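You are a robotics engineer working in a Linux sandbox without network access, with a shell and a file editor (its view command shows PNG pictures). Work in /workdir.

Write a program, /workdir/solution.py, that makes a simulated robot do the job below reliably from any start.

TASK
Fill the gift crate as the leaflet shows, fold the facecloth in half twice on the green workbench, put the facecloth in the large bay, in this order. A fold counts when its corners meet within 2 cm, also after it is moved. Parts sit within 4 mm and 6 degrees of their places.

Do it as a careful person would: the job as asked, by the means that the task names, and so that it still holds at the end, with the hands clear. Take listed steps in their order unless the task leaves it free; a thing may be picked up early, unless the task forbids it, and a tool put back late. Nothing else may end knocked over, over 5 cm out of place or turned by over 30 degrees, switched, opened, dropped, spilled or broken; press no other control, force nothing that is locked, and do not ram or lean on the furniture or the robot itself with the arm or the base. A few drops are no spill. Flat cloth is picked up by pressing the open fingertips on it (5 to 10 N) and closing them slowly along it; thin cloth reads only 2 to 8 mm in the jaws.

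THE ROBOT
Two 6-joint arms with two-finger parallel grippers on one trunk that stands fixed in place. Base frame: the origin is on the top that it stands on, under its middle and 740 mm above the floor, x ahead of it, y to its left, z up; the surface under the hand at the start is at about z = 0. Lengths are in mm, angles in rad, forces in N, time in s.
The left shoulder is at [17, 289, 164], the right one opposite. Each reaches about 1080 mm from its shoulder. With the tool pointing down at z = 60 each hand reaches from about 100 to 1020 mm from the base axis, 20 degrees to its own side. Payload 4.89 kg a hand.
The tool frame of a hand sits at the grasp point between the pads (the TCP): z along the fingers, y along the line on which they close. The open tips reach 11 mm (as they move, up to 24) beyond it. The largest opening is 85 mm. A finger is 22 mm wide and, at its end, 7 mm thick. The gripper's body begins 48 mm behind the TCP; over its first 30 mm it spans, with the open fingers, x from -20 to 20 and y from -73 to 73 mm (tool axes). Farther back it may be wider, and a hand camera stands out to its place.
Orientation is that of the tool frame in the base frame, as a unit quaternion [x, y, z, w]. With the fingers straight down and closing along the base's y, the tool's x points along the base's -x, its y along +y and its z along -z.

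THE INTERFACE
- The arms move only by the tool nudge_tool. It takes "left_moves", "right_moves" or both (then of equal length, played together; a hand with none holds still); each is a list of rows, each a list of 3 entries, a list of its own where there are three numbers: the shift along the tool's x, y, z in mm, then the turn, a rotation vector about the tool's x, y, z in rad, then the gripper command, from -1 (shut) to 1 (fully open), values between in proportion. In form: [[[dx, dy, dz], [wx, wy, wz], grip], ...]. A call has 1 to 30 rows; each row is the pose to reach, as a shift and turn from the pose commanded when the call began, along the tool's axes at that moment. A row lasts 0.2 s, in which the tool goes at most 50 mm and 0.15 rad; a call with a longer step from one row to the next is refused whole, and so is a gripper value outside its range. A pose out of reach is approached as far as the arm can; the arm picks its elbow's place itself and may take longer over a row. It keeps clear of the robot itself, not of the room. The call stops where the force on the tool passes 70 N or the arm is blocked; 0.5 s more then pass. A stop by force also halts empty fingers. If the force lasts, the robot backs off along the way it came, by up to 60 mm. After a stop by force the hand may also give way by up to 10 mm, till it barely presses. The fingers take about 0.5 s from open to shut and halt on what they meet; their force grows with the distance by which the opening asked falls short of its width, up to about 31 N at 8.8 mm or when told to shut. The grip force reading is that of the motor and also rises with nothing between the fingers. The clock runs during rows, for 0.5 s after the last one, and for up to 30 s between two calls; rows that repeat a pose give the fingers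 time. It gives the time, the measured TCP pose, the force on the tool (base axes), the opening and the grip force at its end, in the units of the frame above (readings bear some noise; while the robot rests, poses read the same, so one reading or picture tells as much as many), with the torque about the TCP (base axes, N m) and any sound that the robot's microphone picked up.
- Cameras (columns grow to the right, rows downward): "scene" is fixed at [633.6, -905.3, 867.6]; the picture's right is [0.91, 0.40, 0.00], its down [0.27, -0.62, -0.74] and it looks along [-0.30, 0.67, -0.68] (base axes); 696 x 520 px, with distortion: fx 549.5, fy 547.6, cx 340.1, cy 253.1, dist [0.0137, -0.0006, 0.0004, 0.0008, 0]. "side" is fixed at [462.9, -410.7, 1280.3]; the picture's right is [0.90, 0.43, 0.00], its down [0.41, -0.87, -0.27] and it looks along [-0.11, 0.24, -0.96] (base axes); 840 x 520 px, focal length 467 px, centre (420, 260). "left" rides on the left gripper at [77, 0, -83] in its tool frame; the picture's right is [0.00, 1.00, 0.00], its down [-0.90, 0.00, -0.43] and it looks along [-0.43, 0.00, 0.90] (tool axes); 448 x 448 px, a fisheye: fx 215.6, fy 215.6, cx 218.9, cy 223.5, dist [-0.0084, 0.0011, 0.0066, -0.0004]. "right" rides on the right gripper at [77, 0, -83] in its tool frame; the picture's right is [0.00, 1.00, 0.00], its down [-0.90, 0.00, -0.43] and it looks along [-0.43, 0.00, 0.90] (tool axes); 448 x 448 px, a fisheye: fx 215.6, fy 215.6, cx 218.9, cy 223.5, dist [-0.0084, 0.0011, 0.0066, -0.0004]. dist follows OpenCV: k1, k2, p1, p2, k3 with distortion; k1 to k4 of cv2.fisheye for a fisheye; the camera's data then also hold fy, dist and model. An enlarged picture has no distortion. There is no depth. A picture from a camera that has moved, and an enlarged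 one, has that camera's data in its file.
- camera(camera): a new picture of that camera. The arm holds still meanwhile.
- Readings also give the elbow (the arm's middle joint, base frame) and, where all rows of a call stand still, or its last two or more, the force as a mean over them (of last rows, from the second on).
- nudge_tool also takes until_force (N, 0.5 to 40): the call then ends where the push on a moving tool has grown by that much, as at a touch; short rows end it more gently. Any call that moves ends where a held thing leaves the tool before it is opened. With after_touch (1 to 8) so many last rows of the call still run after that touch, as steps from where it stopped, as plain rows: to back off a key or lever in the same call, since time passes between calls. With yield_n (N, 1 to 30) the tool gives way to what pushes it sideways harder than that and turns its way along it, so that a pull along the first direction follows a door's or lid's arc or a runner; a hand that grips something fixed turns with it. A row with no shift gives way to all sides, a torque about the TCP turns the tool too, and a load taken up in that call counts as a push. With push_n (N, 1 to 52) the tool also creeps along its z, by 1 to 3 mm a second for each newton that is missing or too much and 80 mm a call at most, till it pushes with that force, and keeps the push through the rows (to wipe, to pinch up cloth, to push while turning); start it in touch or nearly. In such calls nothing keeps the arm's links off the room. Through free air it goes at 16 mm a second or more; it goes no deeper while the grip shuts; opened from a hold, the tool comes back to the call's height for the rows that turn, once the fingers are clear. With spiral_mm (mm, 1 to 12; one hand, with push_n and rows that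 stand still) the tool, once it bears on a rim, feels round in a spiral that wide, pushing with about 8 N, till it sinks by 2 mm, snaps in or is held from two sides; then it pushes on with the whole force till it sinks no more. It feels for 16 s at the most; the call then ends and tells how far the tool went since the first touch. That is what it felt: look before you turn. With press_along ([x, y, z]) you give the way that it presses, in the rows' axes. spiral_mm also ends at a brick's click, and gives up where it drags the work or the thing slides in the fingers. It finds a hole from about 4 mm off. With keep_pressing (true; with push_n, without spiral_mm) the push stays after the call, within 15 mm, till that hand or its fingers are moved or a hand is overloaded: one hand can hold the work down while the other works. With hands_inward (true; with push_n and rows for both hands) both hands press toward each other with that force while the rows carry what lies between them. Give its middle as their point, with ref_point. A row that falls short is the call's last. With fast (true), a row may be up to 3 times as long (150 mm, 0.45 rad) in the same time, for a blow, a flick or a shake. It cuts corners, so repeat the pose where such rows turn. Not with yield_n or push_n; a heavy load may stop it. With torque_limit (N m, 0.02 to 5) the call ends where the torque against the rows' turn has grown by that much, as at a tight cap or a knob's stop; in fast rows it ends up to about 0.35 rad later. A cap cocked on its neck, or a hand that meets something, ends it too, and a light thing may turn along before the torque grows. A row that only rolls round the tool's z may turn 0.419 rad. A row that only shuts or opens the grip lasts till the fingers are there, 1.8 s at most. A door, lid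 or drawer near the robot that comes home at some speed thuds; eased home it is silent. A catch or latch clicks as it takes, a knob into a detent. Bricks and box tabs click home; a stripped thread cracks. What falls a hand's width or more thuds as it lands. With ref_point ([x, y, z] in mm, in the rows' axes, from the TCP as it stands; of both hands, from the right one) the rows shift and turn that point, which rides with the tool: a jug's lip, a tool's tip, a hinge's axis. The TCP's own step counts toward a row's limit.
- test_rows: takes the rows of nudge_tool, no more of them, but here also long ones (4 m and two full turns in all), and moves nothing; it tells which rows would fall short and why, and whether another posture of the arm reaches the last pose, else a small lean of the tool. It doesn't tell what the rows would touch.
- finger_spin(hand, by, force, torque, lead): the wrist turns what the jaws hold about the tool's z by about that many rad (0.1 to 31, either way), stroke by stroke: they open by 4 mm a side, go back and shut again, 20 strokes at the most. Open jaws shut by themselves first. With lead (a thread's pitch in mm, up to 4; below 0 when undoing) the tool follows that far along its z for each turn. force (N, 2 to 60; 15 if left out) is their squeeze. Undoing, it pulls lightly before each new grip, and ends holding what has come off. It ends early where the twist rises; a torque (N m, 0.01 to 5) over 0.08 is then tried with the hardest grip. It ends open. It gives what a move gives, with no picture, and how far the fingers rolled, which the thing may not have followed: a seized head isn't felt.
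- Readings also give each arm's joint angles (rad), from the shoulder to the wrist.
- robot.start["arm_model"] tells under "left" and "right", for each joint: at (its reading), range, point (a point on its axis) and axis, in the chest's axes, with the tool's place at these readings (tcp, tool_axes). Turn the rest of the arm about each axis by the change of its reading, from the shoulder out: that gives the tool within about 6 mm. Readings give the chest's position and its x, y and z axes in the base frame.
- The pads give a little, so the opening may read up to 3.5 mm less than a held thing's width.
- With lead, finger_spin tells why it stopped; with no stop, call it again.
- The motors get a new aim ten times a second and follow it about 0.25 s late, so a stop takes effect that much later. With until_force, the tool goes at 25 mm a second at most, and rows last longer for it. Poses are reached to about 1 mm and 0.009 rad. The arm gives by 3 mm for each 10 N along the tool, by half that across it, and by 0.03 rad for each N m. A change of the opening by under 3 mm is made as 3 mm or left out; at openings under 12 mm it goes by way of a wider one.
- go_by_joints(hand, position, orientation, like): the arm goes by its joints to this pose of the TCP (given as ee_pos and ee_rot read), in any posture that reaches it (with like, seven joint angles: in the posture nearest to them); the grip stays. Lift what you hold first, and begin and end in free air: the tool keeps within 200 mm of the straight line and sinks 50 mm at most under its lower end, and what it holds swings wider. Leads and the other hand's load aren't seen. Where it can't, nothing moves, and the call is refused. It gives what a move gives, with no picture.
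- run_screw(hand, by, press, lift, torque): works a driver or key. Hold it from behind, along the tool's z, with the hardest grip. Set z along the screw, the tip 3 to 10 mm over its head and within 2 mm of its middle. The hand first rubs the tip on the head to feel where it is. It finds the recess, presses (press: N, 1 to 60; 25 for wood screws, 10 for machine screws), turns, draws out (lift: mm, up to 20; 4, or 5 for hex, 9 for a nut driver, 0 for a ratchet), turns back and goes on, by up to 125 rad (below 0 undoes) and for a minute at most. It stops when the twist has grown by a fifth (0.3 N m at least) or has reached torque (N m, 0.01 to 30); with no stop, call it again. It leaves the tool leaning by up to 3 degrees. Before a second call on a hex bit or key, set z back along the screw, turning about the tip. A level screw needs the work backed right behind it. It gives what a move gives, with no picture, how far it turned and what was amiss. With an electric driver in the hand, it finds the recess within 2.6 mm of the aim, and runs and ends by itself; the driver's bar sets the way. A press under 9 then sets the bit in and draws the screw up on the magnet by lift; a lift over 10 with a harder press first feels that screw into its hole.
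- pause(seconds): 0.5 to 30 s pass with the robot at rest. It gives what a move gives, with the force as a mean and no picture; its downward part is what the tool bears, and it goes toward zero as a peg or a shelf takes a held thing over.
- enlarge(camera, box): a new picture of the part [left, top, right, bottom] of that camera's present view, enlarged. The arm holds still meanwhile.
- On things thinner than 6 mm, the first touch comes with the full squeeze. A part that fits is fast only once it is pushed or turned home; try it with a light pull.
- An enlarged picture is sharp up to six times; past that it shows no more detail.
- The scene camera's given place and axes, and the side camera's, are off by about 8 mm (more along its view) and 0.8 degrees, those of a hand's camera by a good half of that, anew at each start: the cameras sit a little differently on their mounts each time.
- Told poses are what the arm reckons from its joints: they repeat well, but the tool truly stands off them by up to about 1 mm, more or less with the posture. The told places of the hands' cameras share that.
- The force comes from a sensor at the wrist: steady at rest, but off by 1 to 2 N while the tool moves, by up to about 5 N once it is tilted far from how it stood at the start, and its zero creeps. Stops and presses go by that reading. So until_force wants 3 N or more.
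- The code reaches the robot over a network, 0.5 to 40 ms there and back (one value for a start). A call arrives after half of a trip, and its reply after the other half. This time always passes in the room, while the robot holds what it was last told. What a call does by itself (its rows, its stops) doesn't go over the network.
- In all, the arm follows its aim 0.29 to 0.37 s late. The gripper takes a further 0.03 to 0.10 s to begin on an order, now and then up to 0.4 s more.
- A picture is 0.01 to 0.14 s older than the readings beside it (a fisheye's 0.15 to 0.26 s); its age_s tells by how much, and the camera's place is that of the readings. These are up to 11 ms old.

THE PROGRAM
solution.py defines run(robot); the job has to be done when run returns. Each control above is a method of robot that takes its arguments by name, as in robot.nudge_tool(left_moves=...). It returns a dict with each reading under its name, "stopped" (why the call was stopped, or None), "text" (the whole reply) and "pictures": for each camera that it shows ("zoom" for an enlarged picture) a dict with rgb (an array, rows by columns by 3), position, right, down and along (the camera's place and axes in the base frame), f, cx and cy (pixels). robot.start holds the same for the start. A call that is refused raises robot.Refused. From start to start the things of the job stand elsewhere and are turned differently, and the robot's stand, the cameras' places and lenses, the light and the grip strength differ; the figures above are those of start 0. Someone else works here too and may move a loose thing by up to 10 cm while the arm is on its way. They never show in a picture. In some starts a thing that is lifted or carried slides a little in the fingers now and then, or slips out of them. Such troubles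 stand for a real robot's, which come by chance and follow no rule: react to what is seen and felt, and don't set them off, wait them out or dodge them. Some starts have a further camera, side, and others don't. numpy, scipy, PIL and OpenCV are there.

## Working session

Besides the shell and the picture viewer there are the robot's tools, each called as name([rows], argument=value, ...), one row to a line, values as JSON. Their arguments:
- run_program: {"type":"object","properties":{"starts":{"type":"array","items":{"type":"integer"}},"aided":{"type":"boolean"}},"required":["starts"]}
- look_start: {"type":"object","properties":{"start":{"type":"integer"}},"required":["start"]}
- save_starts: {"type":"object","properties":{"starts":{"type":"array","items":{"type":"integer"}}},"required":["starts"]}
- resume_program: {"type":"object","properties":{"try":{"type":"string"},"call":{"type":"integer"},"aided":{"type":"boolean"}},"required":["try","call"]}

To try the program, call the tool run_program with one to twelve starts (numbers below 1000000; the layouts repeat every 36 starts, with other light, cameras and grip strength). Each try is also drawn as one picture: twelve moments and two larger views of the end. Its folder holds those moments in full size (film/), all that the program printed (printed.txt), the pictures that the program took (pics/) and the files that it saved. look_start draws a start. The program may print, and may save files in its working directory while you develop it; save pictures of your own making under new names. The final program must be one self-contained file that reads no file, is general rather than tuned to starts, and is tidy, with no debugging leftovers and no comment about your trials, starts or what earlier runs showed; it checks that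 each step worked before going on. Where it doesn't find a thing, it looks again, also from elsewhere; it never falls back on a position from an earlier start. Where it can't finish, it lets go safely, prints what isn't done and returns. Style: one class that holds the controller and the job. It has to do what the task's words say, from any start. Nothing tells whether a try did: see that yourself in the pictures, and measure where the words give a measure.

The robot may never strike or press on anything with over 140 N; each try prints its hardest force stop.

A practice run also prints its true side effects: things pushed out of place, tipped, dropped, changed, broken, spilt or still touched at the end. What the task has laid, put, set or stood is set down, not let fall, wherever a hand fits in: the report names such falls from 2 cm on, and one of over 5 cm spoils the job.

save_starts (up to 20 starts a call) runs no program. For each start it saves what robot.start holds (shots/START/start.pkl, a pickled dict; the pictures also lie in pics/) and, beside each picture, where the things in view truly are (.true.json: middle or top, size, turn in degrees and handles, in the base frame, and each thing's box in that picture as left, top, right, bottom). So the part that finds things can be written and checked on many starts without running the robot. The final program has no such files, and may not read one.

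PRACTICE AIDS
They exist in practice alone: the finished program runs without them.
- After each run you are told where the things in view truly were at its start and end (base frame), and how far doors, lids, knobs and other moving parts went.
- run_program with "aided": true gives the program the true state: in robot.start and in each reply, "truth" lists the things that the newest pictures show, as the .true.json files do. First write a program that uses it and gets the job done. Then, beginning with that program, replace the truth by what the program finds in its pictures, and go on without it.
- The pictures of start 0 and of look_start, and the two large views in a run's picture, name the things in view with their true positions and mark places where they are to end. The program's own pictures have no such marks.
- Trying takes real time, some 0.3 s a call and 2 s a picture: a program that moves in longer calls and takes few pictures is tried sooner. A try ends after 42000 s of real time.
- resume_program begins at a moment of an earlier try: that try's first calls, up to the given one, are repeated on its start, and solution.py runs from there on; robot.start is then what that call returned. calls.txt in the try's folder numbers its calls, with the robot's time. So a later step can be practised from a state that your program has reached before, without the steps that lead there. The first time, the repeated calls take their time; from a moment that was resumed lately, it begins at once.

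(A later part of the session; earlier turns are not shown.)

```bash
cd /workdir; cat parts/27_find.py parts/30_scene.py
```

```text
    # ------------------------------------------------------------------ finding things

    def evidence(self, views, points, colour):
        """How well points match a colour, as a mean over the views; nan where none shows them."""
        total, count = 0.0, 0.0
        for view in views:
            seen = self.visible(view, points)
            total = total + seen * self.sample(self.shade(view, colour), self.project(view, points))
            count = count + seen
        return np.where(count > 0, total / np.maximum(count, 1), np.nan)

    def search_level(self, kind, views, region, probes):
        """The best level pose of a large thing, by probes (points, colour, weight) on and around it."""
        places = np.array(list(itertools.product(np.arange(*region[0], 16.0), np.arange(*region[1], 16.0), [0.0])))
        found = []
        for yaw in np.arange(-0.6, 0.61, 0.1):
            axes = self.turn(UP * yaw)
            scores = sum(weight * np.nan_to_num(self.evidence(views, places[:, None] + points @ axes.T, colour), nan=0.4).mean(axis=1)
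                         for points, colour, weight in probes)
            found.append((scores.max(), self.thing(kind, places[scores.argmax()], axes)))
        found.sort(key=lambda entry: -entry[0])
        return max((self.fit(thing, views, 24.0, SLACK_COARSE) for _, thing in found[:3]), key=lambda thing: thing["support"])

    def find_crate(self, views):
        ring = np.array([[x, y, 0.0] for x in np.linspace(-1, 1, 5) for y in np.linspace(-1, 1, 5) if max(abs(x), abs(y)) == 1])
        probes = [(ring * 113.0 + UP * 40.0, "wood", 1.0), (ring * 60.0, "wood", 0.5), (ring * 145.0 + UP * 30.0, "wood", -1.0)]
        return self.search_level("crate", views, ((330.0, 720.0), (-330.0, 260.0)), probes)

    def find_leaflet(self, views):
        (front, _), (back, top) = LEAFLET_FACE
        across, rise = np.linspace(-195.0, 195.0, 9), np.linspace(0.03, 0.95, 5)

        def face(spots):
            return np.array([[front + (back - front) * share, y, top * share] for y, share in spots])

        inside = face([(y, share) for y in across for share in rise[[0, -1]]] + [(y, share) for y in across[[0, -1]] for share in rise])
        beside = face([(y, share) for y in (-230.0, 230.0) for share in rise / 2])
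        before = np.array([[front + 14.0, y, 0.0] for y in across])
        probes = [(inside, "white", 1.0), (inside, "bench", -1.0), (beside, "bench", 0.7), (before, "bench", 0.7)]
        return self.search_level("leaflet", views, ((60.0, 400.0), (-330.0, 260.0)), probes)

    def blobs(self, view, colour, least, most):
        """Patches of a colour over the bench, of an area between these: their pixels, the largest first."""
        mask = cv2.morphologyEx((self.shade(view, colour) > 0.5).astype(np.uint8), cv2.MORPH_CLOSE, np.ones((3, 3)))
        count, labels, stats, _ = cv2.connectedComponentsWithStats(mask)
        found = []
        for label in sorted(range(1, count), key=lambda label: -stats[label, 4])[:12]:
            pixels = np.argwhere(labels == label)[:, ::-1]
            point = self.on_level(view, pixels.mean(axis=0), 25.0)
            area = len(pixels) * ((point - self.eye(view)[0]) @ view["axes"][:, 2] / view["f"][0])**2
            if least < area < most and 80.0 < point[0] < 860.0 and abs(point[1]) < 780.0:
                found.append(pixels)
        return found

    def overlap(self, thing, views):
        """How well a thing's colours fill its outlines and stop at them, from -1 to 1."""
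        inside, around = [], []
        for view in views:
            for points, colour in self.shape(thing["kind"]):
                middle = points.mean(axis=0)
                own, normals = self.silhouette(view, thing, points)
                own, normals = (values[self.visible(view, self.placed(thing, own))] for values in (own, normals))
                if len(own):
                    shade = self.shade(view, colour)
                    inside.append(self.sample(shade, self.project(view, self.placed(thing, middle + 0.7 * (own - middle)))))
                    if colour != "white":
                        around.append(self.sample(shade, self.project(view, self.placed(thing, own)) + 4.0 * normals))
        if not around:
            return -1.0
        return float(np.concatenate(inside).mean() - np.concatenate(around).mean())

    def find_bottle(self, kind, views):
        """The bottle of a colour, standing or lying; None if the views don't show it."""
        radius, shoulder, _, _, height = BOTTLES[kind]
        standing, lying = [], []
        for view in views:
            for pixels in self.blobs(view, kind, 100.0, 9000.0)[:3]:
                for z, flip in itertools.product(np.linspace(0.0, shoulder + 8.0, 6), (0.0, np.pi)):
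                    place = self.on_level(view, pixels.mean(axis=0), z + flip / np.pi * (height - shoulder))
                    standing.append(self.thing(kind, [*place[:2], height / 2 + 3.0], self.turn([flip, 0.0, 0.0])))
                for yaw, z in itertools.product(np.arange(0.0, 2 * np.pi, np.pi / 8), (radius + 3.0, radius + CRATE_RIM)):
                    axes = self.turn(UP * yaw) @ self.turn([0.0, np.pi / 2, 0.0])
                    place = self.on_level(view, pixels.mean(axis=0), z) + axes[:, 2] * (height - shoulder) * 0.4
                    lying.append(self.thing(kind, place, axes))
        fits = [self.fit(guess, views, 12.0) for guesses in (standing, lying)
                for guess in sorted(guesses, key=lambda guess: -self.overlap(guess, views))[:4]]
        return max((thing for thing in fits if thing["support"] > 0.45 and self.rests(thing)),
                   key=lambda thing: thing["support"] + 0.5 * self.overlap(thing, views), default=None)

    def rests(self, thing):
        """Whether a part could be where it seems to be: on the bench, and not just drawn on the leaflet."""
        return (-12.0 < self.corners(thing)[:, 2].min() < CRATE_RIM + 15.0 and self.bench_room(thing["place"]) > -10.0
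                and not self.inside(self.things["leaflet"], thing["place"] * [1.0, 1.0, 0.0] + UP * 20.0, -2.0))

    def settled(self, thing, views, reach):
        """A loose part fitted freely or as resting squarely on the bench or the board, whichever the views bear out."""
        thing = self.slid(self.fit(thing, views, reach, SLACK_NEAR), views)
        up = thing["axes"][2]
        if thing["kind"] in BOTTLES and abs(up[2]) < 0.7:
            square = self.unit(up * [1.0, 1.0, 0.0])
        else:
            square = np.sign(up) * (np.abs(up) == np.abs(up).max())
        squared = dict(thing, axes=self.turn(np.cross(thing["axes"] @ square, UP)) @ thing["axes"])
        lowest = self.corners(squared)[:, 2].min()
        fits = [self.fit(dict(squared, place=thing["place"] + UP * (z - lowest)), views, reach, SLACK_RESTING)
                for z in np.linspace(0.0, BOARD_TOP, 3)]
        best = max(fits, key=lambda thing: thing["support"])
        free = max((self.fit(guess, views, reach, SLACK_NEAR) for guess in (thing, best)), key=lambda thing: thing["support"])
        return free if free["support"] > best["support"] + 0.06 and self.corners(free)[:, 2].min() > -3.0 else best

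    def slid(self, thing, views):
        """A long divider shifted along itself to where the views show its ends; any other thing as it is."""
        if thing["kind"] != "long":
            return thing
        length, _, height = DIVIDERS["long"]
        along = np.arange(-220.0, 220.5, 1.0)
        lines = self.placed(thing, [[[x, 0.0, z] for x in along] for z in (3.0 - height, height - 3.0)])
        brown = np.nan_to_num(self.evidence(views, lines, "brown").min(axis=0) - 0.4)
        shifts = np.arange(-70.0, 70.5, 1.0)
        beyond = np.abs(along - shifts[:, None]) - length
        scores = (-np.sign(beyond) * (np.abs(beyond) < 25.0)) @ brown - 0.03 * np.abs(shifts)
        return dict(thing, place=self.placed(thing, [shifts[scores.argmax()], 0.0, 0.0]))

    def divider_guesses(self, views):
        """Standing and lying dividers wherever the views agree on something brown."""
        grid = np.stack(np.meshgrid(np.arange(100.0, 820.0, 2.5), np.arange(-720.0, 420.0, 2.5), [0.0], indexing="ij"), axis=-1)[:, :, 0]
        maps = [np.nan_to_num(self.evidence(views, grid + UP * z, "brown")) for z in (6.0, 18.0, 25.0, 32.0)]
        guesses = []
        for footprint, height, tilt in ((np.mean(maps[1:], axis=0), 22.0, 0.0), (maps[0], 7.0, np.pi / 2)):
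            for threshold in (0.4, 0.7):
                labels, count = ndimage.label(ndimage.gaussian_filter(footprint, 0.7) > threshold, np.ones((3, 3)))
                for label in range(1, count + 1):
                    points = grid[labels == label, :2].astype(np.float32)
                    if len(points) < 10:
                        continue
                    middle, sides, angle = cv2.minAreaRect(points)
                    yaw = np.radians(angle) + (np.pi / 2 if sides[1] > sides[0] else 0.0)
                    if 25.0 < max(sides) < 300.0 and min(sides) < 70.0 and (min(sides) > 20.0 or not tilt):
                        kind = "long" if max(sides) > 100.0 else "short"
                        spare = max(DIVIDERS[kind][0] - max(sides) / 2 - 10.0, 0.0)
                        for slide, swing in itertools.product({-spare, 0.0, spare}, {0.0, tilt * (kind == "short")}):
                            guesses.append(self.thing(kind, np.r_[middle, height] + slide * self.heading(yaw),
                                                      self.turn(UP * (yaw + swing)) @ self.turn([tilt, 0.0, 0.0])))
        return guesses

    def find_dividers(self, views):
        """All dividers that the views show, the surest first."""
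        fits = [self.fit(guess, views, 9.0) for guess in self.divider_guesses(views) if self.overlap(guess, views) > 0.1]
        found = []
        for thing in sorted(fits, key=lambda thing: -thing["support"] - self.overlap(thing, views) - 0.3 * (thing["kind"] == "long")):
            sure = thing["support"] > 0.5 or thing["support"] + self.overlap(thing, views) > 1.0
            if sure and self.rests(thing) and not any(self.inside(other, thing["place"], 19.0) for other in found):
                found.append(thing)
        return found

    def inside(self, thing, point, margin):
        own = np.concatenate([points for points, _ in self.shape(thing["kind"])])
        local = (point - thing["place"]) @ thing["axes"]
        return bool(np.all((local > own.min(axis=0) - margin) & (local < own.max(axis=0) + margin)))

    # ------------------------------------------------------------------ knowing the scene

    def surface(self, kind):
        """Points all over a thing, in its own frame."""
        def grid(*spans):
            return np.array(list(itertools.product(*spans)))

        if kind == "crate":
            points = grid(np.linspace(-1.0, 1.0, 43), np.linspace(-1.0, 1.0, 44), (10.0, 25.0, CRATE_RIM)) * [*CRATE_HALF[:2], 1.0]
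            return points[np.any(np.abs(points[:, :2]) > np.array(CRATE_HALF[:2]) - 7.0, axis=1)]
        if kind == "leaflet":
            return np.array([[x, y, z] for x, z in np.linspace(*LEAFLET_FACE, 21) for y in np.linspace(-LEAFLET_HALF, LEAFLET_HALF, 29)])
        if kind in DIVIDERS:
            length, thickness, height = DIVIDERS[kind]
            return grid(np.linspace(-length, length, int(length / 3)), (-thickness, thickness), np.linspace(-height, height, 5))
        radius, shoulder, neck, cap_radius, height = BOTTLES[kind]
        levels = np.linspace(0.0, height, 14)
        return self.rings(zip(levels - height / 2, np.interp(levels, (shoulder, neck), (radius, cap_radius))))[::2]

    def note(self, name, thing):
        """Remember where a thing is, or with None that it is there no more."""
        if thing is None:
            self.things.pop(name, None)
            self.obstacles.pop(name, None)
            return
        self.things[name] = thing
        self.obstacles[name] = self.placed(thing, self.surface(thing["kind"]))
        if name == "crate":
            for step in self.seated:
                self.obstacles[step] = self.placed(self.goal(step), self.surface(step[0]))

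    def goal(self, step, lift=0.0):
        """A part at its place in the crate, or so much above it."""
        kind, x, y, yaw = step
        half_height = DIVIDERS[kind][2] if kind in DIVIDERS else BOTTLES[kind][4] / 2
        crate = self.things["crate"]
        return self.thing(kind, self.placed(crate, [x, y, CRATE_FLOOR + half_height + lift]), crate["axes"] @ self.turn(UP * yaw))

    @staticmethod
    def patch(middle, half_x, half_y):
        return np.array([[x, y, 0.0] for x in (-half_x, 0.0, half_x) for y in (-half_y, 0.0, half_y)]) + middle

    def levelled(self, thing):
        """A crate or leaflet set flat on the bench."""
        return dict(thing, place=thing["place"] * [1.0, 1.0, 0.0], axes=self.turn(UP * self.bearing(thing["axes"][:, 0])))

    def rim(self):
        return self.placed(self.things["crate"], self.patch(UP * CRATE_RIM, *CRATE_HALF[:2]))

    def widen_bench(self, view):
        """Add what a view shows of the green top to the known outline of the bench."""
        green = cv2.morphologyEx((self.shade(view, "bench") > 0.5).astype(np.uint8), cv2.MORPH_OPEN, np.ones((5, 5)))
        for contour in sorted(cv2.findContours(green, cv2.RETR_EXTERNAL, cv2.CHAIN_APPROX_SIMPLE)[0], key=cv2.contourArea)[-1:]:
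            points = self.on_level(view, contour[:, 0], 0.0)[:, :2]
            points = np.r_[self.bench, points[np.abs(points).max(axis=1) < 900.0]].astype(np.float32)
            self.bench = cv2.convexHull(points)[:, 0]

    def bench_room(self, points):
        """How far the outermost of these points lies inside the edge of the bench."""
        return min(cv2.pointPolygonTest(self.bench, point[:2], True) for point in np.atleast_2d(points).tolist())

    def overview(self):
        """Find crate and leaflet from high above, from one place after another."""
        for hand, eye in (("left", (490.0, 120.0)), ("left", (600.0, -20.0)), ("right", (520.0, -250.0)), ("left", (450.0, 300.0))):
            pose = self.pose(hand)
            self.go(hand, self.at(pose, max(pose[2], 430.0), pose[5]))
            self.travel(hand, self.over(hand, eye, 540.0, 0.0, 0.3), gap=FULL_GAP)
            view = self.look(hand)
            self.balance(view)
            self.widen_bench(view)
            for name, find in (("crate", self.find_crate), ("leaflet", self.find_leaflet)):
                if name not in self.things:
                    thing = find([view])
                    self.note(name, thing if thing["support"] > 0.45 else None)
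            if "crate" in self.things and "leaflet" in self.things:
                return
        raise RuntimeError("the crate and the leaflet were not both found")

    def find_crate_again(self, hand):
        eyes = [self.things["crate"]["place"] + [30.0, y, 560.0] for y in (0.0, -80.0, 80.0)]
        for view in self.look_from(hand, eyes, self.rim(), 170.0):
            crate = self.find_crate([view])
            if crate["support"] > 0.45:
                self.note("crate", crate)
                return
        self.note("crate", None)
        self.overview()

    def calibrate(self, hand):
        """Find how a hand's camera truly sits, from views of the crate that all have to agree."""
        side = 1.0 if hand == "left" else -1.0
        for _ in range(3):
            views = []
            for x, y, z, yaw in ((-30.0, 150.0, 470.0, 0.2), (70.0, -110.0, 430.0, -1.4), (20.0, 0.0, 270.0, -2.9),
                                 (10.0, 30.0, 260.0, -1.5), (0.0, 0.0, 265.0, 0.1), (10.0, 40.0, 330.0, 1.2)):
                eyes = [self.things["crate"]["place"] + [x + out, side * y, z + rise] for rise in (0.0, 50.0) for out in (0.0, 50.0)]
                views += self.look_from(hand, eyes, self.rim(), 25.0, [side * yaw, side * yaw * 0.8])
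            self.mount[hand] = np.zeros(6)
            crate = self.fit(self.levelled(self.things["crate"]), views, 20.0, SLACK_LEVEL, calibrate=hand)
            if len(views) > 3 and min(self.fit(crate, [view], 1.5, SLACK_LEVEL)["support"] for view in views) > 0.5:
                self.note("crate", crate)
                return
            self.mount[hand] = np.zeros(6)
            self.find_crate_again(hand)
        raise RuntimeError(f"the {hand} camera could not be checked against the crate")

    def measure_leaflet(self, hand):
        for reach in (20.0, None):
            leaflet = self.things["leaflet"]
            eyes = [self.placed(leaflet, [x, y, 560.0]) for x in (260.0, 340.0) for y in (0.0, 100.0, -100.0)]
            views = self.look_from(hand, eyes, self.corners(leaflet), 25.0 if reach else 130.0)
            leaflet = self.fit(leaflet, views, reach, SLACK_COARSE) if reach or not views else self.find_leaflet(views)
            if leaflet["support"] > 0.5:
                self.note("leaflet", self.levelled(self.fit(self.levelled(leaflet), views, 12.0, SLACK_LEVEL)))
                return

    def survey(self, everywhere=False):
        """Find the parts that are still loose: on the right of the crate, or all over the bench."""
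        crate = self.things["crate"]["place"]
        right = self.patch([470.0, crate[1] - 330.0, 20.0], 290.0, 230.0)
        stations = [("right", right, (360.0, -60.0)), ("right", right, (610.0, 70.0)), ("right", right, (560.0, -130.0))]
        if everywhere:
            middle = self.patch([500.0, crate[1], 20.0], 260.0, 260.0)
            stations += [("right", right, (420.0, 90.0)), ("right", middle, (460.0, -100.0)), ("left", middle, (620.0, 30.0)),
                         ("left", middle, (450.0, 130.0))]
        views = []
        for hand, points, (x, y) in stations:
            eyes = [[x + out, points[4, 1] + y - aside, z] for z in (540.0, 480.0) for aside in (0.0, 80.0) for out in (0.0, -60.0)]
            views += self.look_from(hand, eyes, points, 20.0)
        for view in views:
            self.widen_bench(view)
        for name in self.loose():
            self.note(name, None)
        wanted = [step[0] for step in STEPS if step not in self.seated]
        found = [self.find_bottle(kind, views) for kind in wanted if kind in BOTTLES]
        if any(kind in DIVIDERS for kind in wanted):
            found += [thing for thing in self.find_dividers(views)
                      if not any(self.inside(self.goal(step), thing["place"], 8.0) for step in self.seated)]
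        for number, thing in enumerate(found):
            if thing and thing["kind"] in wanted:
                wanted.remove(thing["kind"])
                self.note(f"{thing['kind']} {number}", self.settled(thing, views, 8.0))
        if wanted and not everywhere:
            self.survey(everywhere=True)

    def loose(self, kind=None):
        return [name for name, thing in self.things.items()
                if name not in ("crate", "leaflet") and kind in (None, thing["kind"])]
```

```bash
cd /workdir; sed -n 1,250p parts/35_parts.py
```

```text
    # ------------------------------------------------------------------ taking parts

    def grips(self, thing):
        """The ways to hold a part: place and axes of the tool in the part's frame, its width there, a merit."""
        kind, (x, y, z), ways = thing["kind"], np.eye(3), []
        if kind in DIVIDERS:
            length, thickness, height = DIVIDERS[kind]
            for sign in (1.0, -1.0):
                for along in (0.0, 50.0, -50.0, 92.0, -92.0) if kind == "long" else (0.0,):
                    ways.append((along * x + sign * (height - 22.0) * z, -sign * z, y, 2 * thickness, -abs(along) / 4))
                if kind == "long":
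                    ways += [(along * x + sign * (thickness + 0.4) * y, -sign * y, x, 11.0, -15.0) for along in (75.0, -75.0)]
                else:
                    ways.append((-sign * (thickness - 0.7) * y, -sign * y, x, 2 * length, -15.0))
                    ways.append((sign * (length - 20.0) * x, -sign * x, y, 2 * thickness, -15.0))
        else:
            radius, _, neck, cap_radius, height = BOTTLES[kind]
            for angle in np.arange(0.0, np.pi, np.pi / 8):
                across, tips = self.heading(angle), (height / 2 - min(height - neck - 0.5, 17.0)) * z
                ways += [(tips, -self.turn(swing * across) @ z, across, 2 * cap_radius, -20.0 * abs(swing)) for swing in (0.0, 0.4, -0.4)]
                ways.append(((18.0 - height / 2) * z, z, self.heading(angle), 2 * radius, -15.0))
            down = self.unit(-thing["axes"][2] * [1.0, 1.0, 0.0] + [1e-6, 0.0, 0.0])
            for foot, swing in itertools.product((0.25, 0.15, 0.4), (0.0, 0.3, -0.3)):
                way = self.turn(swing * z) @ down
                ways.append(((foot - 0.5) * height * z + 8.0 * way, way, np.cross(z, way), 2 * radius,
                             -15.0 - 20.0 * abs(foot - 0.25) - 10.0 * abs(swing)))
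        return [{"place": tips - self.tip_reach(width) * way, "axes": np.c_[np.cross(sign * across, way), sign * across, way],
                 "width": width, "merit": merit} for tips, way, across, width, merit in ways for sign in (1.0, -1.0)]

    def grip_pose(self, hand, thing, grip):
        return self.pose_of(hand, self.placed(thing, grip["place"]), thing["axes"] @ grip["axes"])

    def backed(self, pose, distance):
        return self.shifted(pose, -distance * self.axes(pose)[:, 2])

    def plan_pick(self, name, hands=HANDS[::-1]):
        """The best hand, grip and opening for a loose part, and how much room they leave."""
        thing, best = self.things[name], {"room": -1000.0, "merit": -np.inf}
        for hand, grip in itertools.product(hands, self.grips(thing)):
            pose = self.grip_pose(hand, thing, grip)
            ease = (grip["merit"] - 10.0 * np.linalg.norm(pose[3:5]) - 1.5 * abs(self.twist(hand, pose))
                    - np.linalg.norm(pose[:3] - self.base(hand)) / 50.0
                    - 8.0 * sum(np.abs((pose - other) * [1, 1, 1, 100, 100, 50]).max() < 25.0 for other in self.tried))
            if np.linalg.norm(pose[3:5]) > 0.75 or ease + 43.0 < best["merit"]:
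                continue
            for spare in (24.0, 12.0):
                room = min(self.clearance(hand, self.backed(pose, back), grip["width"] + spare, (name,)) for back in (0.0, 40.0, 85.0))
                merit = ease + 3.0 * min(room, 8.0) + 0.3 * min(room, 30.0) + 0.4 * spare
                if merit > best["merit"]:
                    best = dict(grip, hand=hand, pose=pose, gap=grip["width"] + spare, room=room, merit=merit)
                if room > 8.0 or room < -100.0:
                    break
        return best

    def pick(self, kind):
        """Look closely at a loose part of this kind, take it and lift it. Gives the hand that holds it."""
        if not self.loose(kind):
            self.survey()
        if not self.loose(kind):
            raise RuntimeError(f"the {NAMES[kind]} was not found")
        name = max(self.loose(kind), key=lambda name: self.plan_pick(name)["merit"])
        self.make_room([name])
        plan, thing = self.plan_pick(name), self.things[name]
        if plan["room"] < -2.0:
            self.note(name, None)
            raise RuntimeError(f"there is no room to take the {NAMES[kind]}")
        hand = plan["hand"]
        pose = plan["pose"]
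        self.tried.append(pose)
        level = 310.0 if kind == "long" else 250.0
        eyes = [np.r_[thing["place"][:2], level + rise] for rise in (0.0, 60.0)]
        views = self.look_from(hand, eyes, self.corners(thing), 35.0, [pose[5], pose[5] + 1.57, pose[5] - 1.57])
        for last in (False, True):
            if last:
                self.travel(hand, self.backed(self.grip_pose(hand, thing, plan), 85.0), gap=plan["gap"])
                views.append(self.look(hand, self.corners(thing), 30.0))
            if views:
                thing = self.settled(thing, views, 8.0 if last else 12.0)
                if self.fit(thing, views[-1:], 4.0, SLACK_NEAR)["support"] < 0.45:
                    self.note(name, None)
                    self.survey()
                    raise RuntimeError(f"the {NAMES[kind]} is no longer where it was seen")
                self.note(name, thing)
        pose = self.grip_pose(hand, thing, plan)
        self.take(hand, thing, plan, pose)
        self.note(name, None)
        self.go(hand, self.shifted(self.pose(hand), UP * 25.0), step=8.0)
        self.go(hand, self.shifted(self.pose(hand), UP * 85.0), step=25.0)
        self.check_hold(hand)
        return hand

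    def take(self, hand, thing, grip, pose):
        """Close in on a thing and shut the fingers on it."""
        self.go(hand, self.backed(pose, grip.get("depth", 34.0)), step=25.0)
        if self.corners(thing)[:, 2].max() < 35.0 and thing["kind"] in DIVIDERS:
            self.move(hand, self.backed(pose, -8.0), step=2.5, until_force=4.0)
            self.back_off(hand, 0.5)
            missed = np.linalg.norm(self.pose(hand)[:3] - pose[:3]) > 6.0
        else:
            missed = not self.move(hand, pose, step=5.0, until_force=5.0) and np.linalg.norm(self.pose(hand)[:3] - pose[:3]) > 5.0
        if missed:
            raise RuntimeError(f"the fingers met something on their way to the {NAMES[thing['kind']]}")
        self.set_gap(hand, max(grip["width"] - 4.0, 0.0), rows=3)
        self.set_gap(hand, 0.0)
        if not grip["width"] - 4.5 < self.opening(hand) < grip["width"] + 3.0 or self.opening(hand) < 1.0:
            self.set_gap(hand, grip["gap"])
            raise RuntimeError(f"the fingers did not get the {NAMES[thing['kind']]}")
        place, axes = self.tool(hand)
        squared = self.turn(np.cross(axes.T @ thing["axes"] @ grip["axes"][:, 1], [0.0, 1.0, 0.0])) @ axes.T @ thing["axes"]
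        pinch = (self.placed(thing, grip["place"]) - place) @ axes * [1.0, 0.0, 1.0]
        self.held[hand] = dict(self.thing(thing["kind"], pinch - squared @ grip["place"], squared), width=self.opening(hand))

    def back_off(self, hand, distance):
        """From a touch, back along the tool till it presses no more, and that much farther."""
        pressing = max(-np.dot(self.now[hand + "_force"], self.tool(hand)[1][:, 2]), 0.0)
        self.move(hand, self.backed(self.pose(hand), distance + min(0.03 * pressing, 1.0)))

    def check_hold(self, hand):
        held = self.held[hand]
        if self.opening(hand) < max(held["width"] - 8.0, min(0.4 * held["width"], 1.2)):
            self.held[hand] = None
            raise RuntimeError(f"the {NAMES[held['kind']]} slipped out of the fingers")

    def carried(self, hand, pose=None):
        """The held thing in the base frame, with the tool where it is or at a pose."""
        place, axes = self.tool(hand) if pose is None else (pose[:3], self.axes(pose))
        held = self.held[hand]
        return dict(held, place=place + axes @ held["place"], axes=axes @ held["axes"])

    def note_carried(self, hand, thing):
        place, axes = self.tool(hand)
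        self.held[hand].update(place=(thing["place"] - place) @ axes, axes=axes.T @ thing["axes"])

    def holding_pose(self, hand, place, axes):
        """The pose of the tool that brings its held thing to this place and these axes."""
        tool_axes = axes @ self.held[hand]["axes"].T
        return self.pose_of(hand, place - tool_axes @ self.held[hand]["place"], tool_axes)

    def let_go(self, hand, spare=14.0, back=70.0):
        self.gap[hand] = max(self.opening(hand) - 2.0, 0.0)
        self.set_gap(hand, min(self.opening(hand) + spare, FULL_GAP), rows=3)
        self.held[hand] = None
        self.go(hand, self.backed(self.pose(hand), back), step=18.0)

    def set_down(self, hand):
        """Put the held part down, as it is held, on the nearest free place beside the crate."""
        pose, crate = self.pose(hand), self.things["crate"]["place"]
        height = pose[2] - self.corners(self.carried(hand))[:, 2].min() + BOARD_TOP
        places = [crate + [x, y, 0.0] for x in np.arange(-90.0, 91.0, 30.0) for y in np.arange(-340.0, -219.0, 30.0)]
        lows = [self.unwound(hand, self.at(place, height, pose[5] + turn, pose[3:5])) for place in places for turn in (0.0, 0.8, -0.8, 1.6)]
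        low = max(lows, key=lambda low: min(self.clearance(hand, low, self.opening(hand) + 14.0), 25.0) - np.abs((low - pose) * [1, 1, 0, 0, 0, 150]).sum() / 100.0)
        self.travel(hand, self.shifted(low, UP * 100.0))
        self.go(hand, self.shifted(low, UP * 20.0), step=20.0)
        self.move(hand, self.shifted(low, -UP * (BOARD_TOP + 6.0)), step=3.0, until_force=4.0)
        thing = self.carried(hand)
        self.let_go(hand)
        self.note(f"{thing['kind']} {self.now['time_s']}", thing)

    # ------------------------------------------------------------------ turning a part upright

    def plan_hand_over(self, giver):
        """Poses of both hands at which the other one can take the held part by its top."""
        taker, held, best = self.other(giver), self.held[giver], {"merit": -np.inf}
        grips = [grip for grip in self.grips(held) if grip["merit"] == 0.0]
        across = held["axes"].T[:, 1]
        if held["kind"] in BOTTLES:
            grips = sorted(grips, key=lambda grip: -abs(grip["axes"][:, 1] @ across))[:2]
        middle = self.things["crate"]["place"][1]
        leans = [(0.0, 0.0)] + [self.lean_to(self.heading(way), angle) for angle in (0.5, 0.8, 1.2, 1.57) for way in np.arange(8) * np.pi / 4]
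        for grip, lean, yaw, x in itertools.product(grips, leans, np.arange(8) * np.pi / 4, (560.0, 480.0)):
            taking = self.unwound(taker, self.at([x, middle - 40.0, 300.0], None, yaw, lean))
            axes = self.axes(taking) @ grip["axes"].T
            giving = self.holding_pose(giver, taking[:3] - axes @ grip["place"], axes)
            ease = -sum(8.0 * (pose[3:5] @ pose[3:5]) + 2.0 * abs(self.twist(hand, pose))
                        for hand, pose in ((giver, giving), (taker, taking)))
            if ease + 40.0 < best["merit"]:
                continue
            room = min(self.clearance(giver, giving), self.clearance(taker, taking), self.clearance(taker, self.backed(taking, 90.0)))
            if room > 15.0:
                room = min(room, self.arms_apart({giver: giving, taker: taking}, 40.0, fingers=False))
                if room > 5.0 and min(room, 40.0) + ease > best["merit"]:
                    best = dict(grip, merit=min(room, 40.0) + ease, giving=giving, gap=grip["width"] + 30.0)
        return best

    def hand_over(self, giver):
        """Pass a part that was taken lying to the other hand, which takes it by its top."""
        taker, plan = self.other(giver), self.plan_hand_over(giver)
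        if "giving" not in plan:
            raise RuntimeError("the hands cannot reach each other")
        self.park(taker)
        self.travel(giver, plan["giving"])
        self.check_hold(giver)
        self.travel(taker, self.backed(self.grip_pose(taker, self.carried(giver), plan), 110.0), gap=plan["gap"])
        self.fit_carried(giver, [self.look(hand, self.corners(self.carried(giver)), 25.0) for hand in HANDS])
        thing = self.carried(giver)
        self.take(taker, thing, plan, self.grip_pose(taker, thing, plan))
        self.let_go(giver, 20.0, 90.0)
        self.check_hold(taker)
        self.park(giver)
        return taker

    # ------------------------------------------------------------------ seating parts

    def seating_pose(self, hand, step, way, lift=0.0):
        """The pose that holds the part at its place, or so much above it, in one of its alike ways round."""
        goal, held = self.goal(step, lift), self.held[hand]
        if step[0] in BOTTLES:
            across = self.bearing(held["axes"][1])
            axes = goal["axes"] @ self.turn(UP * ((0.0, np.pi, 0.5, np.pi - 0.5)[way] - across))
        else:
            axes = goal["axes"] @ np.diag([(1, 1, 1), (-1, -1, 1), (1, -1, -1), (-1, 1, -1)][way])
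        return self.holding_pose(hand, goal["place"], axes)

    def plan_seating(self, hand, step):
        """The best way round for the held part; None if this hold allows none."""
        best = (-np.inf, None)
        for way in range(4):
            pose = self.seating_pose(hand, step, way)
            room = min(self.clearance(hand, self.shifted(pose, UP * lift), self.opening(hand) + 12.0, load=False) for lift in (0.0, 60.0, 120.0))
            merit = min(room, 6.0) - 2.0 * abs(self.twist(hand, pose)) - 3.0 * (way > 1)
            if room > 0.5 and np.linalg.norm(pose[3:5]) < 0.8 and merit > best[0]:
                best = (merit, way)
        return best[1]

    def post_watcher(self, hand, step, way):
        """Bring the other hand to where its camera sees the crate and the part over it from the side."""
        watcher, place = self.other(hand), self.goal(step, 30.0)["place"]
        side = 1.0 if watcher == "left" else -1.0
        eyes = [place + 290.0 * self.heading(side * angle) + UP * height for height in (220.0, 290.0) for angle in (0.9, 1.15, 0.65, 1.45)]
        beside = [self.seating_pose(hand, step, way, lift) for lift in (0.0, 70.0, 150.0)]
        pose = self.vantage(watcher, eyes, np.r_[self.rim(), [place + UP * 60.0] * 6], beside=beside)
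        if pose is None:
            raise RuntimeError("there is no place to watch the crate from")
        if np.abs((self.pose(watcher) - pose) * [1, 1, 1, 100, 100, 100]).max() > 5.0:
            self.travel(watcher, pose, gap=FULL_GAP)

    def aligned_views(self, hand, points):
        """Close views of both hands on these points, the other hand's made to agree with this one's on the crate."""
        lookers = (hand, self.other(hand))
        wide = [self.look(looker, self.rim(), 15.0) for looker in lookers]
        crates = [self.fit(self.things["crate"], [view], 10.0, SLACK_COARSE) for view in wide]
        if min(crate["support"] for crate in crates) < 0.5:
            crates[1] = self.find_crate(wide[1:])
            crates[0] = self.fit(crates[1], wide[:1], 10.0, SLACK_COARSE)
            if min(crate["support"] for crate in crates) < 0.4:
                self.go(hand, self.shifted(self.pose(hand), UP * 100.0))
                self.park(hand)
                self.find_crate_again(self.other(hand))
                raise RuntimeError("the crate is no longer where it was seen")
```

```bash
cd /workdir; sed -n 251,480p parts/35_parts.py; cat parts/90_job.py parts/99_run.py
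```

```text
        self.note("crate", crates[0])
        views = [self.look(looker, points, 12.0 + np.ptp(points, axis=0).max() / 14) for looker in lookers]
        swing = crates[0]["axes"] @ crates[1]["axes"].T
        shift = crates[0]["place"] - swing @ crates[1]["place"]
        views[1].update(place=shift + swing @ views[1]["place"], axes=swing @ views[1]["axes"],
                        tool=(shift + swing @ views[1]["tool"][0], swing @ views[1]["tool"][1]))
        return views

    def fit_carried(self, hand, views):
        """Find the held part in views. Between the pads it can only slide and swing."""
        thing, (place, axes) = self.carried(hand), self.tool(hand)
        slack = (8.0, 3.0, 8.0, 0.001, 0.2, 0.01 if thing["kind"] == "long" else 0.001)
        fits = [self.fit(thing, views, 6.0, slack, frame=axes)]
        if fits[0]["support"] < 0.7:
            for sag, swing in itertools.product((0.0, 9.0), (0.0, 0.15, -0.15, 0.35, -0.35)):
                swung = self.turn(swing * axes[:, 1])
                guess = dict(thing, place=place + swung @ (thing["place"] - place) - sag * UP, axes=swung @ thing["axes"])
                fits.append(self.fit(guess, views, 12.0, slack, frame=axes))
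        thing = max(fits, key=lambda thing: thing["support"] + 0.05 * (thing is fits[0]))
        thing = self.fit(self.slid(thing, views), views, 3.0, slack, frame=axes)
        if thing["support"] > 0.3:
            self.note_carried(hand, thing)
        return thing["support"] > 0.3

    def measure_carried(self, hand):
        """See how the held part stands to the crate."""
        self.check_hold(hand)
        if not self.fit_carried(hand, self.aligned_views(hand, self.corners(self.carried(hand)))):
            raise RuntimeError(f"the {NAMES[self.held[hand]['kind']]} cannot be made out in the fingers")

    def seat(self, hand, step, way):
        """Line the held part up over its place, lower it to the crate's floor and let go."""
        kind, low = step[0], CRATE_RIM - CRATE_FLOOR + 4.0
        self.post_watcher(hand, step, way)
        self.travel(hand, self.seating_pose(hand, step, way, 100.0 if kind in BOTTLES else 62.0))
        self.measure_carried(hand)
        for attempt in range(4):
            for _ in range(3):
                goal = self.seating_pose(hand, step, way, low)
                self.go(hand, self.at(goal, max(goal[2] + 3.0, self.pose(hand)[2] - 5.0), goal[5], goal[3:5]), goal, step=15.0)
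                if kind in BOTTLES and not attempt:
                    break
                self.go_exactly(hand, goal)
                self.measure_carried(hand)
                goal = self.seating_pose(hand, step, way, low)
                if np.abs(self.corners(self.carried(hand, goal)) - self.corners(self.carried(hand))).max() < 2.0:
                    break
            self.go_exactly(hand, goal)
            if self.lower(hand, step, way):
                break
            self.withdraw(hand, step, way)
        else:
            raise RuntimeError(f"the {NAMES[kind]} does not go into its place")
        self.let_go(hand, 12.0, 100.0)

    def lower(self, hand, step, way):
        """Lower the part, a divider feeling for its slots; True if it reaches the crate's floor."""
        floor, across = self.seating_pose(hand, step, way)[2], self.tool(hand)[1][:, 1]
        unloaded = across @ self.now[hand + "_torque"]

        def sink(level, force, step):
            pose = self.pose(hand)
            return self.move(hand, self.at(pose, level, pose[5], pose[3:5]), step=step, until_force=force)

        for radius in (1.5, 1.5, 2.0, 2.0, 2.5, None) if step[0] in DIVIDERS else ():
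            free = sink(floor + SLOT_TOP - CRATE_FLOOR - 4.5, 3.5, 1.2)
            if free and abs(across @ self.now[hand + "_torque"] - unloaded) < 0.12:
                break
            if radius is None:
                return False
            self.rub(hand, radius, 0.0 if free else 1.2, radius / 100.0 * (step[0] == "long"))
        sink(floor - 5.0, 6.0, 2.5)
        return self.pose(hand)[2] < floor + 2.5

    def rub(self, hand, radius, press, swing):
        """Press lightly and go round, then to and fro about the vertical: what finds its slot drops in and stays."""
        pose = self.shifted(self.pose(hand), -press * UP)
        path = [self.shifted(pose, radius * min(1.0, angle / 4.0 + 0.2) * self.heading(angle)) for angle in np.linspace(0.0, 10.0, 16)]
        path += [pose + [0.0, 0.0, 0.0, 0.0, 0.0, swing * np.sin(angle)] for angle in np.linspace(0.0, 2 * np.pi, 11 if swing else 1)]
        self.move(hand, *path, pose)

    def withdraw(self, hand, step, way):
        """Set a part level that has not gone home, so that it does not jam, and lift it out."""
        self.measure_carried(hand)
        levels = np.sort(self.corners(self.carried(hand))[:, 2])
        lift = levels[3] - CRATE_FLOOR if step[0] in DIVIDERS else 0.0
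        level, pose = self.seating_pose(hand, step, way, lift), self.pose(hand)
        self.go(hand, self.at(pose, max(level[2], pose[2]), pose[5], level[3:5]), step=4.0)
        pose = self.pose(hand)
        self.go(hand, self.at(pose, self.seating_pose(hand, step, way, CRATE_RIM + 5.0)[2], pose[5], pose[3:5]), step=8.0)
        self.measure_carried(hand)

    def in_place(self, hand, step):
        """Whether a part that has been let go is seen at its place."""
        goal = dict(self.goal(step), **{"hidden below": CRATE_RIM - 2.0})
        views = self.aligned_views(hand, self.corners(goal))
        goal.update(self.goal(step))
        thing = self.fit(goal, views, 5.0, SLACK_NEAR)
        top = UP * (goal["place"][2] - CRATE_FLOOR - self.things["crate"]["place"][2])
        return thing["support"] > 0.3 and np.abs(self.placed(thing, top) - self.placed(goal, top)).max() < 3.5

    def fill(self, step):
        """Get one part into its place."""
        self.tried = []
        for attempt in range(9):
            try:
                for hand in [hand for hand in HANDS if self.held[hand] and attempt % 3 == 2]:
                    self.set_down(hand)
                hand = next((hand for hand in HANDS if self.held[hand]), None) or self.pick(step[0])
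                if self.plan_seating(hand, step) is None:
                    hand = self.hand_over(hand)
                way = self.plan_seating(hand, step)
                if way is None:
                    raise RuntimeError(f"the {NAMES[step[0]]} cannot be held over its place")
                self.seat(hand, step, way)
                if not self.in_place(hand, step):
                    raise RuntimeError(f"the {NAMES[step[0]]} is not seen in its place")
                self.seated.append(step)
                self.note("crate", self.things["crate"])
                return
            except RuntimeError as trouble:
                self.recover(trouble)
        raise RuntimeError(f"the {NAMES[step[0]]} is not in its place")

    def recover(self, trouble):
        """After a step that went wrong: see what the hands still hold, and lift them clear."""
        print("Trying again:", trouble)
        for hand in HANDS:
            try:
                if self.held[hand]:
                    self.check_hold(hand)
            except RuntimeError:
                pass
            pose = self.pose(hand)
            if pose[2] < 170.0:
                self.move(hand, self.backed(pose, 40.0), self.at(self.backed(pose, 40.0), 200.0, pose[5], pose[3:5]), step=20.0)

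    # ------------------------------------------------------------------ the leaflet

    def make_room(self, names):
        """Slide the leaflet aside if it stands in the way of an arm that has to take these parts."""
        leaflet, cloud = self.things["leaflet"], self.obstacles["leaflet"]
        rooms = [self.plan_pick(name)["room"] for name in names]
        self.note("leaflet", None)
        plans = [self.plan_pick(name) for name in names] if min(rooms, default=9.0) < 8.0 else []
        self.note("leaflet", leaflet)
        if not any(room < min(plan["room"], 8.0) - 2.0 for room, plan in zip(rooms, plans)):
            return
        arms = np.concatenate([self.arm_spheres(plan["hand"], self.backed(plan["pose"], back), plan["gap"])
                               for plan in plans if "pose" in plan for back in (0.0, 85.0)])
        for shift in sorted(itertools.product((0.0, -25.0, 25.0), np.arange(30.0, 200.0, 20.0), [0.0]), key=np.linalg.norm):
            if (cdist(arms[:, :3], cloud + shift) - arms[:, 3:]).min() > 14.0 and self.slide_leaflet(self.spot(leaflet) + shift):
                return

    def spot(self, thing):
        """Where a standing thing is on the bench and how it is turned."""
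        return np.r_[thing["place"][:2], self.bearing(thing["axes"][:, 0])]

    def note_leaflet(self, spot):
        leaflet = self.things["leaflet"]
        self.note("leaflet", dict(leaflet, place=np.r_[spot[:2], leaflet["place"][2]], axes=self.turn(UP * spot[2])))
        return self.things["leaflet"]

    def leaflet_way(self, goal):
        """Spots that lead the leaflet to a goal while its foot keeps off all things and off the board beside the crate; None if there are none."""
        start = self.spot(self.things["leaflet"])
        others = [cloud[cloud[:, 2] < 45.0] for name, cloud in self.obstacles.items() if name != "leaflet"]
        others += [self.rings([(0.0, 76.0)]) + self.base(hand) * [1.0, 1.0, 0.0] for hand in HANDS]
        others = np.concatenate(others + [self.things["crate"]["place"] + np.linspace([-135.0, -150.0, 0.0], [-135.0, -410.0, 0.0], 14)])

        def room(spot):
            local = (others - [*spot[:2], 0.0]) @ self.turn(UP * spot[2])
            return (np.abs(local[:, :2] - [6.0, 0.0]) - [LEAFLET_FACE[0][0], LEAFLET_HALF]).max(axis=1).min()

        wanted = min(room(start), room(self.leaflet_home), 8.0) - 2.0
        for via in ((start + goal) / 2, np.r_[goal[0], start[1], goal[2]], np.r_[start[0], goal[1], start[2]]):
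            if all(room(spot) > wanted for end in (start, goal) for spot in np.linspace(via, end, 4)):
                return [start, via, goal]
        return None

    def plan_slide(self, way):
        """The hand that can best lead the leaflet along a way by its top edge, and its poses; None if neither can."""
        (front, foot), (back, top) = LEAFLET_FACE
        down = self.unit([front - back, 0.0, foot - top])
        normal, best = np.cross(down, [0.0, 1.0, 0.0]), (-np.inf, None)
        for hand, y, swing, sign in itertools.product(HANDS, np.arange(-180.0, 181.0, 45.0), (0.0, 0.5, -0.5), (1.0, -1.0)):
            along = self.turn(swing * normal) @ down
            grip = {"place": np.array([back, y, top]) + 24.0 * (down - along), "axes": np.c_[np.cross(sign * normal, along), sign * normal, along]}
            poses, room = [], np.inf
            for spot in way[::-1]:
                poses.insert(0, self.grip_pose(hand, self.note_leaflet(spot), grip))
                room = min(room, *(self.clearance(hand, self.backed(poses[0], distance), only_arm=True) for distance in (0.0, 80.0)))
            merit = (min(room, 22.0) - abs(y) / 60.0 - 4.0 * abs(swing) - max(abs(self.twist(hand, pose)) for pose in poses)
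                     - max(np.linalg.norm(poses[0][:3] - self.base(hand)) - 450.0, 0.0) / 50.0)
            if room > 8.0 and merit > best[0] and np.ptp(poses, axis=0)[5] < np.pi:
                best = (merit, (hand, poses))
        return best[1]

    def slide_leaflet(self, goal):
        """Take the leaflet by its top edge and slide it over the bench to a spot. False if that cannot be done."""
        way = self.leaflet_way(goal)
        plan = way and self.plan_slide(way)
        if not plan:
            return False
        hand, poses = plan
        self.park(self.other(hand))
        self.travel(hand, self.backed(poses[0], 80.0), gap=50.0)
        self.go(hand, poses[0], step=15.0)
        self.set_gap(hand, 0.0, rows=6)
        if self.move(hand, *(self.shifted(pose, UP * 1.5) for pose in poses), poses[-1], step=10.0):
            self.note_leaflet(goal)
        self.set_gap(hand, 40.0, rows=3)
        self.go(hand, self.backed(self.pose(hand), 80.0), step=20.0)
        self.measure_leaflet(hand)
        return True

    def leaflet_is_at(self, spot):
        return np.abs((self.spot(self.things["leaflet"]) - spot) / [22.0, 22.0, 0.15]).max() < 1.0

    def return_leaflet(self):
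        for attempt in range(4):
            if self.leaflet_home is None or self.leaflet_is_at(self.leaflet_home):
                return
            if attempt == 3 or not self.slide_leaflet(self.leaflet_home):
                raise RuntimeError("the leaflet is not back at its place")

    # ------------------------------------------------------------------ the job

    def prepare(self):
        """Set the cameras right and learn where everything is."""
        for hand in HANDS:
            self.balance(self.as_view(self.start["pictures"][hand], hand))
        self.right_arms()
        self.overview()
        self.calibrate("left")
        self.measure_leaflet("left")
        self.leaflet_home = self.spot(self.things["leaflet"])
        self.park("left")
        self.calibrate("right")

    def fill_crate(self):
        self.survey()
        self.make_room(self.loose())
        for step in STEPS:
            self.fill(step)

    def stow_cloth(self):
        """Fold the cloth and put it into the large bay; if it does not lie neatly there, it is folded anew."""
        self.make_room_to_fold()
        for allowed in (23.0, 25.0, 40.0, 40.0):
            corners = self.fold_cloth()
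            try:
                if self.place_cloth(corners, allowed):
                    return
            except RuntimeError as trouble:
                print("Trying again:", trouble)
        raise RuntimeError("the facecloth does not lie folded in the large bay")

    def empty_hands(self):
        for hand in HANDS:
            if self.held[hand]:
                self.set_down(hand)
        if self.lane is not None:
            self.let_cloth_go()

    def park_both(self):
        for hand in HANDS:
            self.park(hand)

    def run(self):
        """Do the steps in their order as far as they can be done, tidy up and say what is left."""
        steps = [("fill the crate", self.fill_crate), ("fold the facecloth and put it in the large bay", self.stow_cloth)]
        try:
            self.prepare()
            while steps:
                steps[0][1]()
                steps.pop(0)
        except RuntimeError as trouble:
            print("Stopped:", trouble)
        for tidy in (self.empty_hands, self.return_leaflet, self.park_both):
            try:
                tidy()
            except RuntimeError as trouble:
                print("While tidying up:", trouble)
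        print("Not done: " + "; ".join(name for name, _ in steps) if steps else "The job is done.")


def run(robot):
    Job(robot).run()
```

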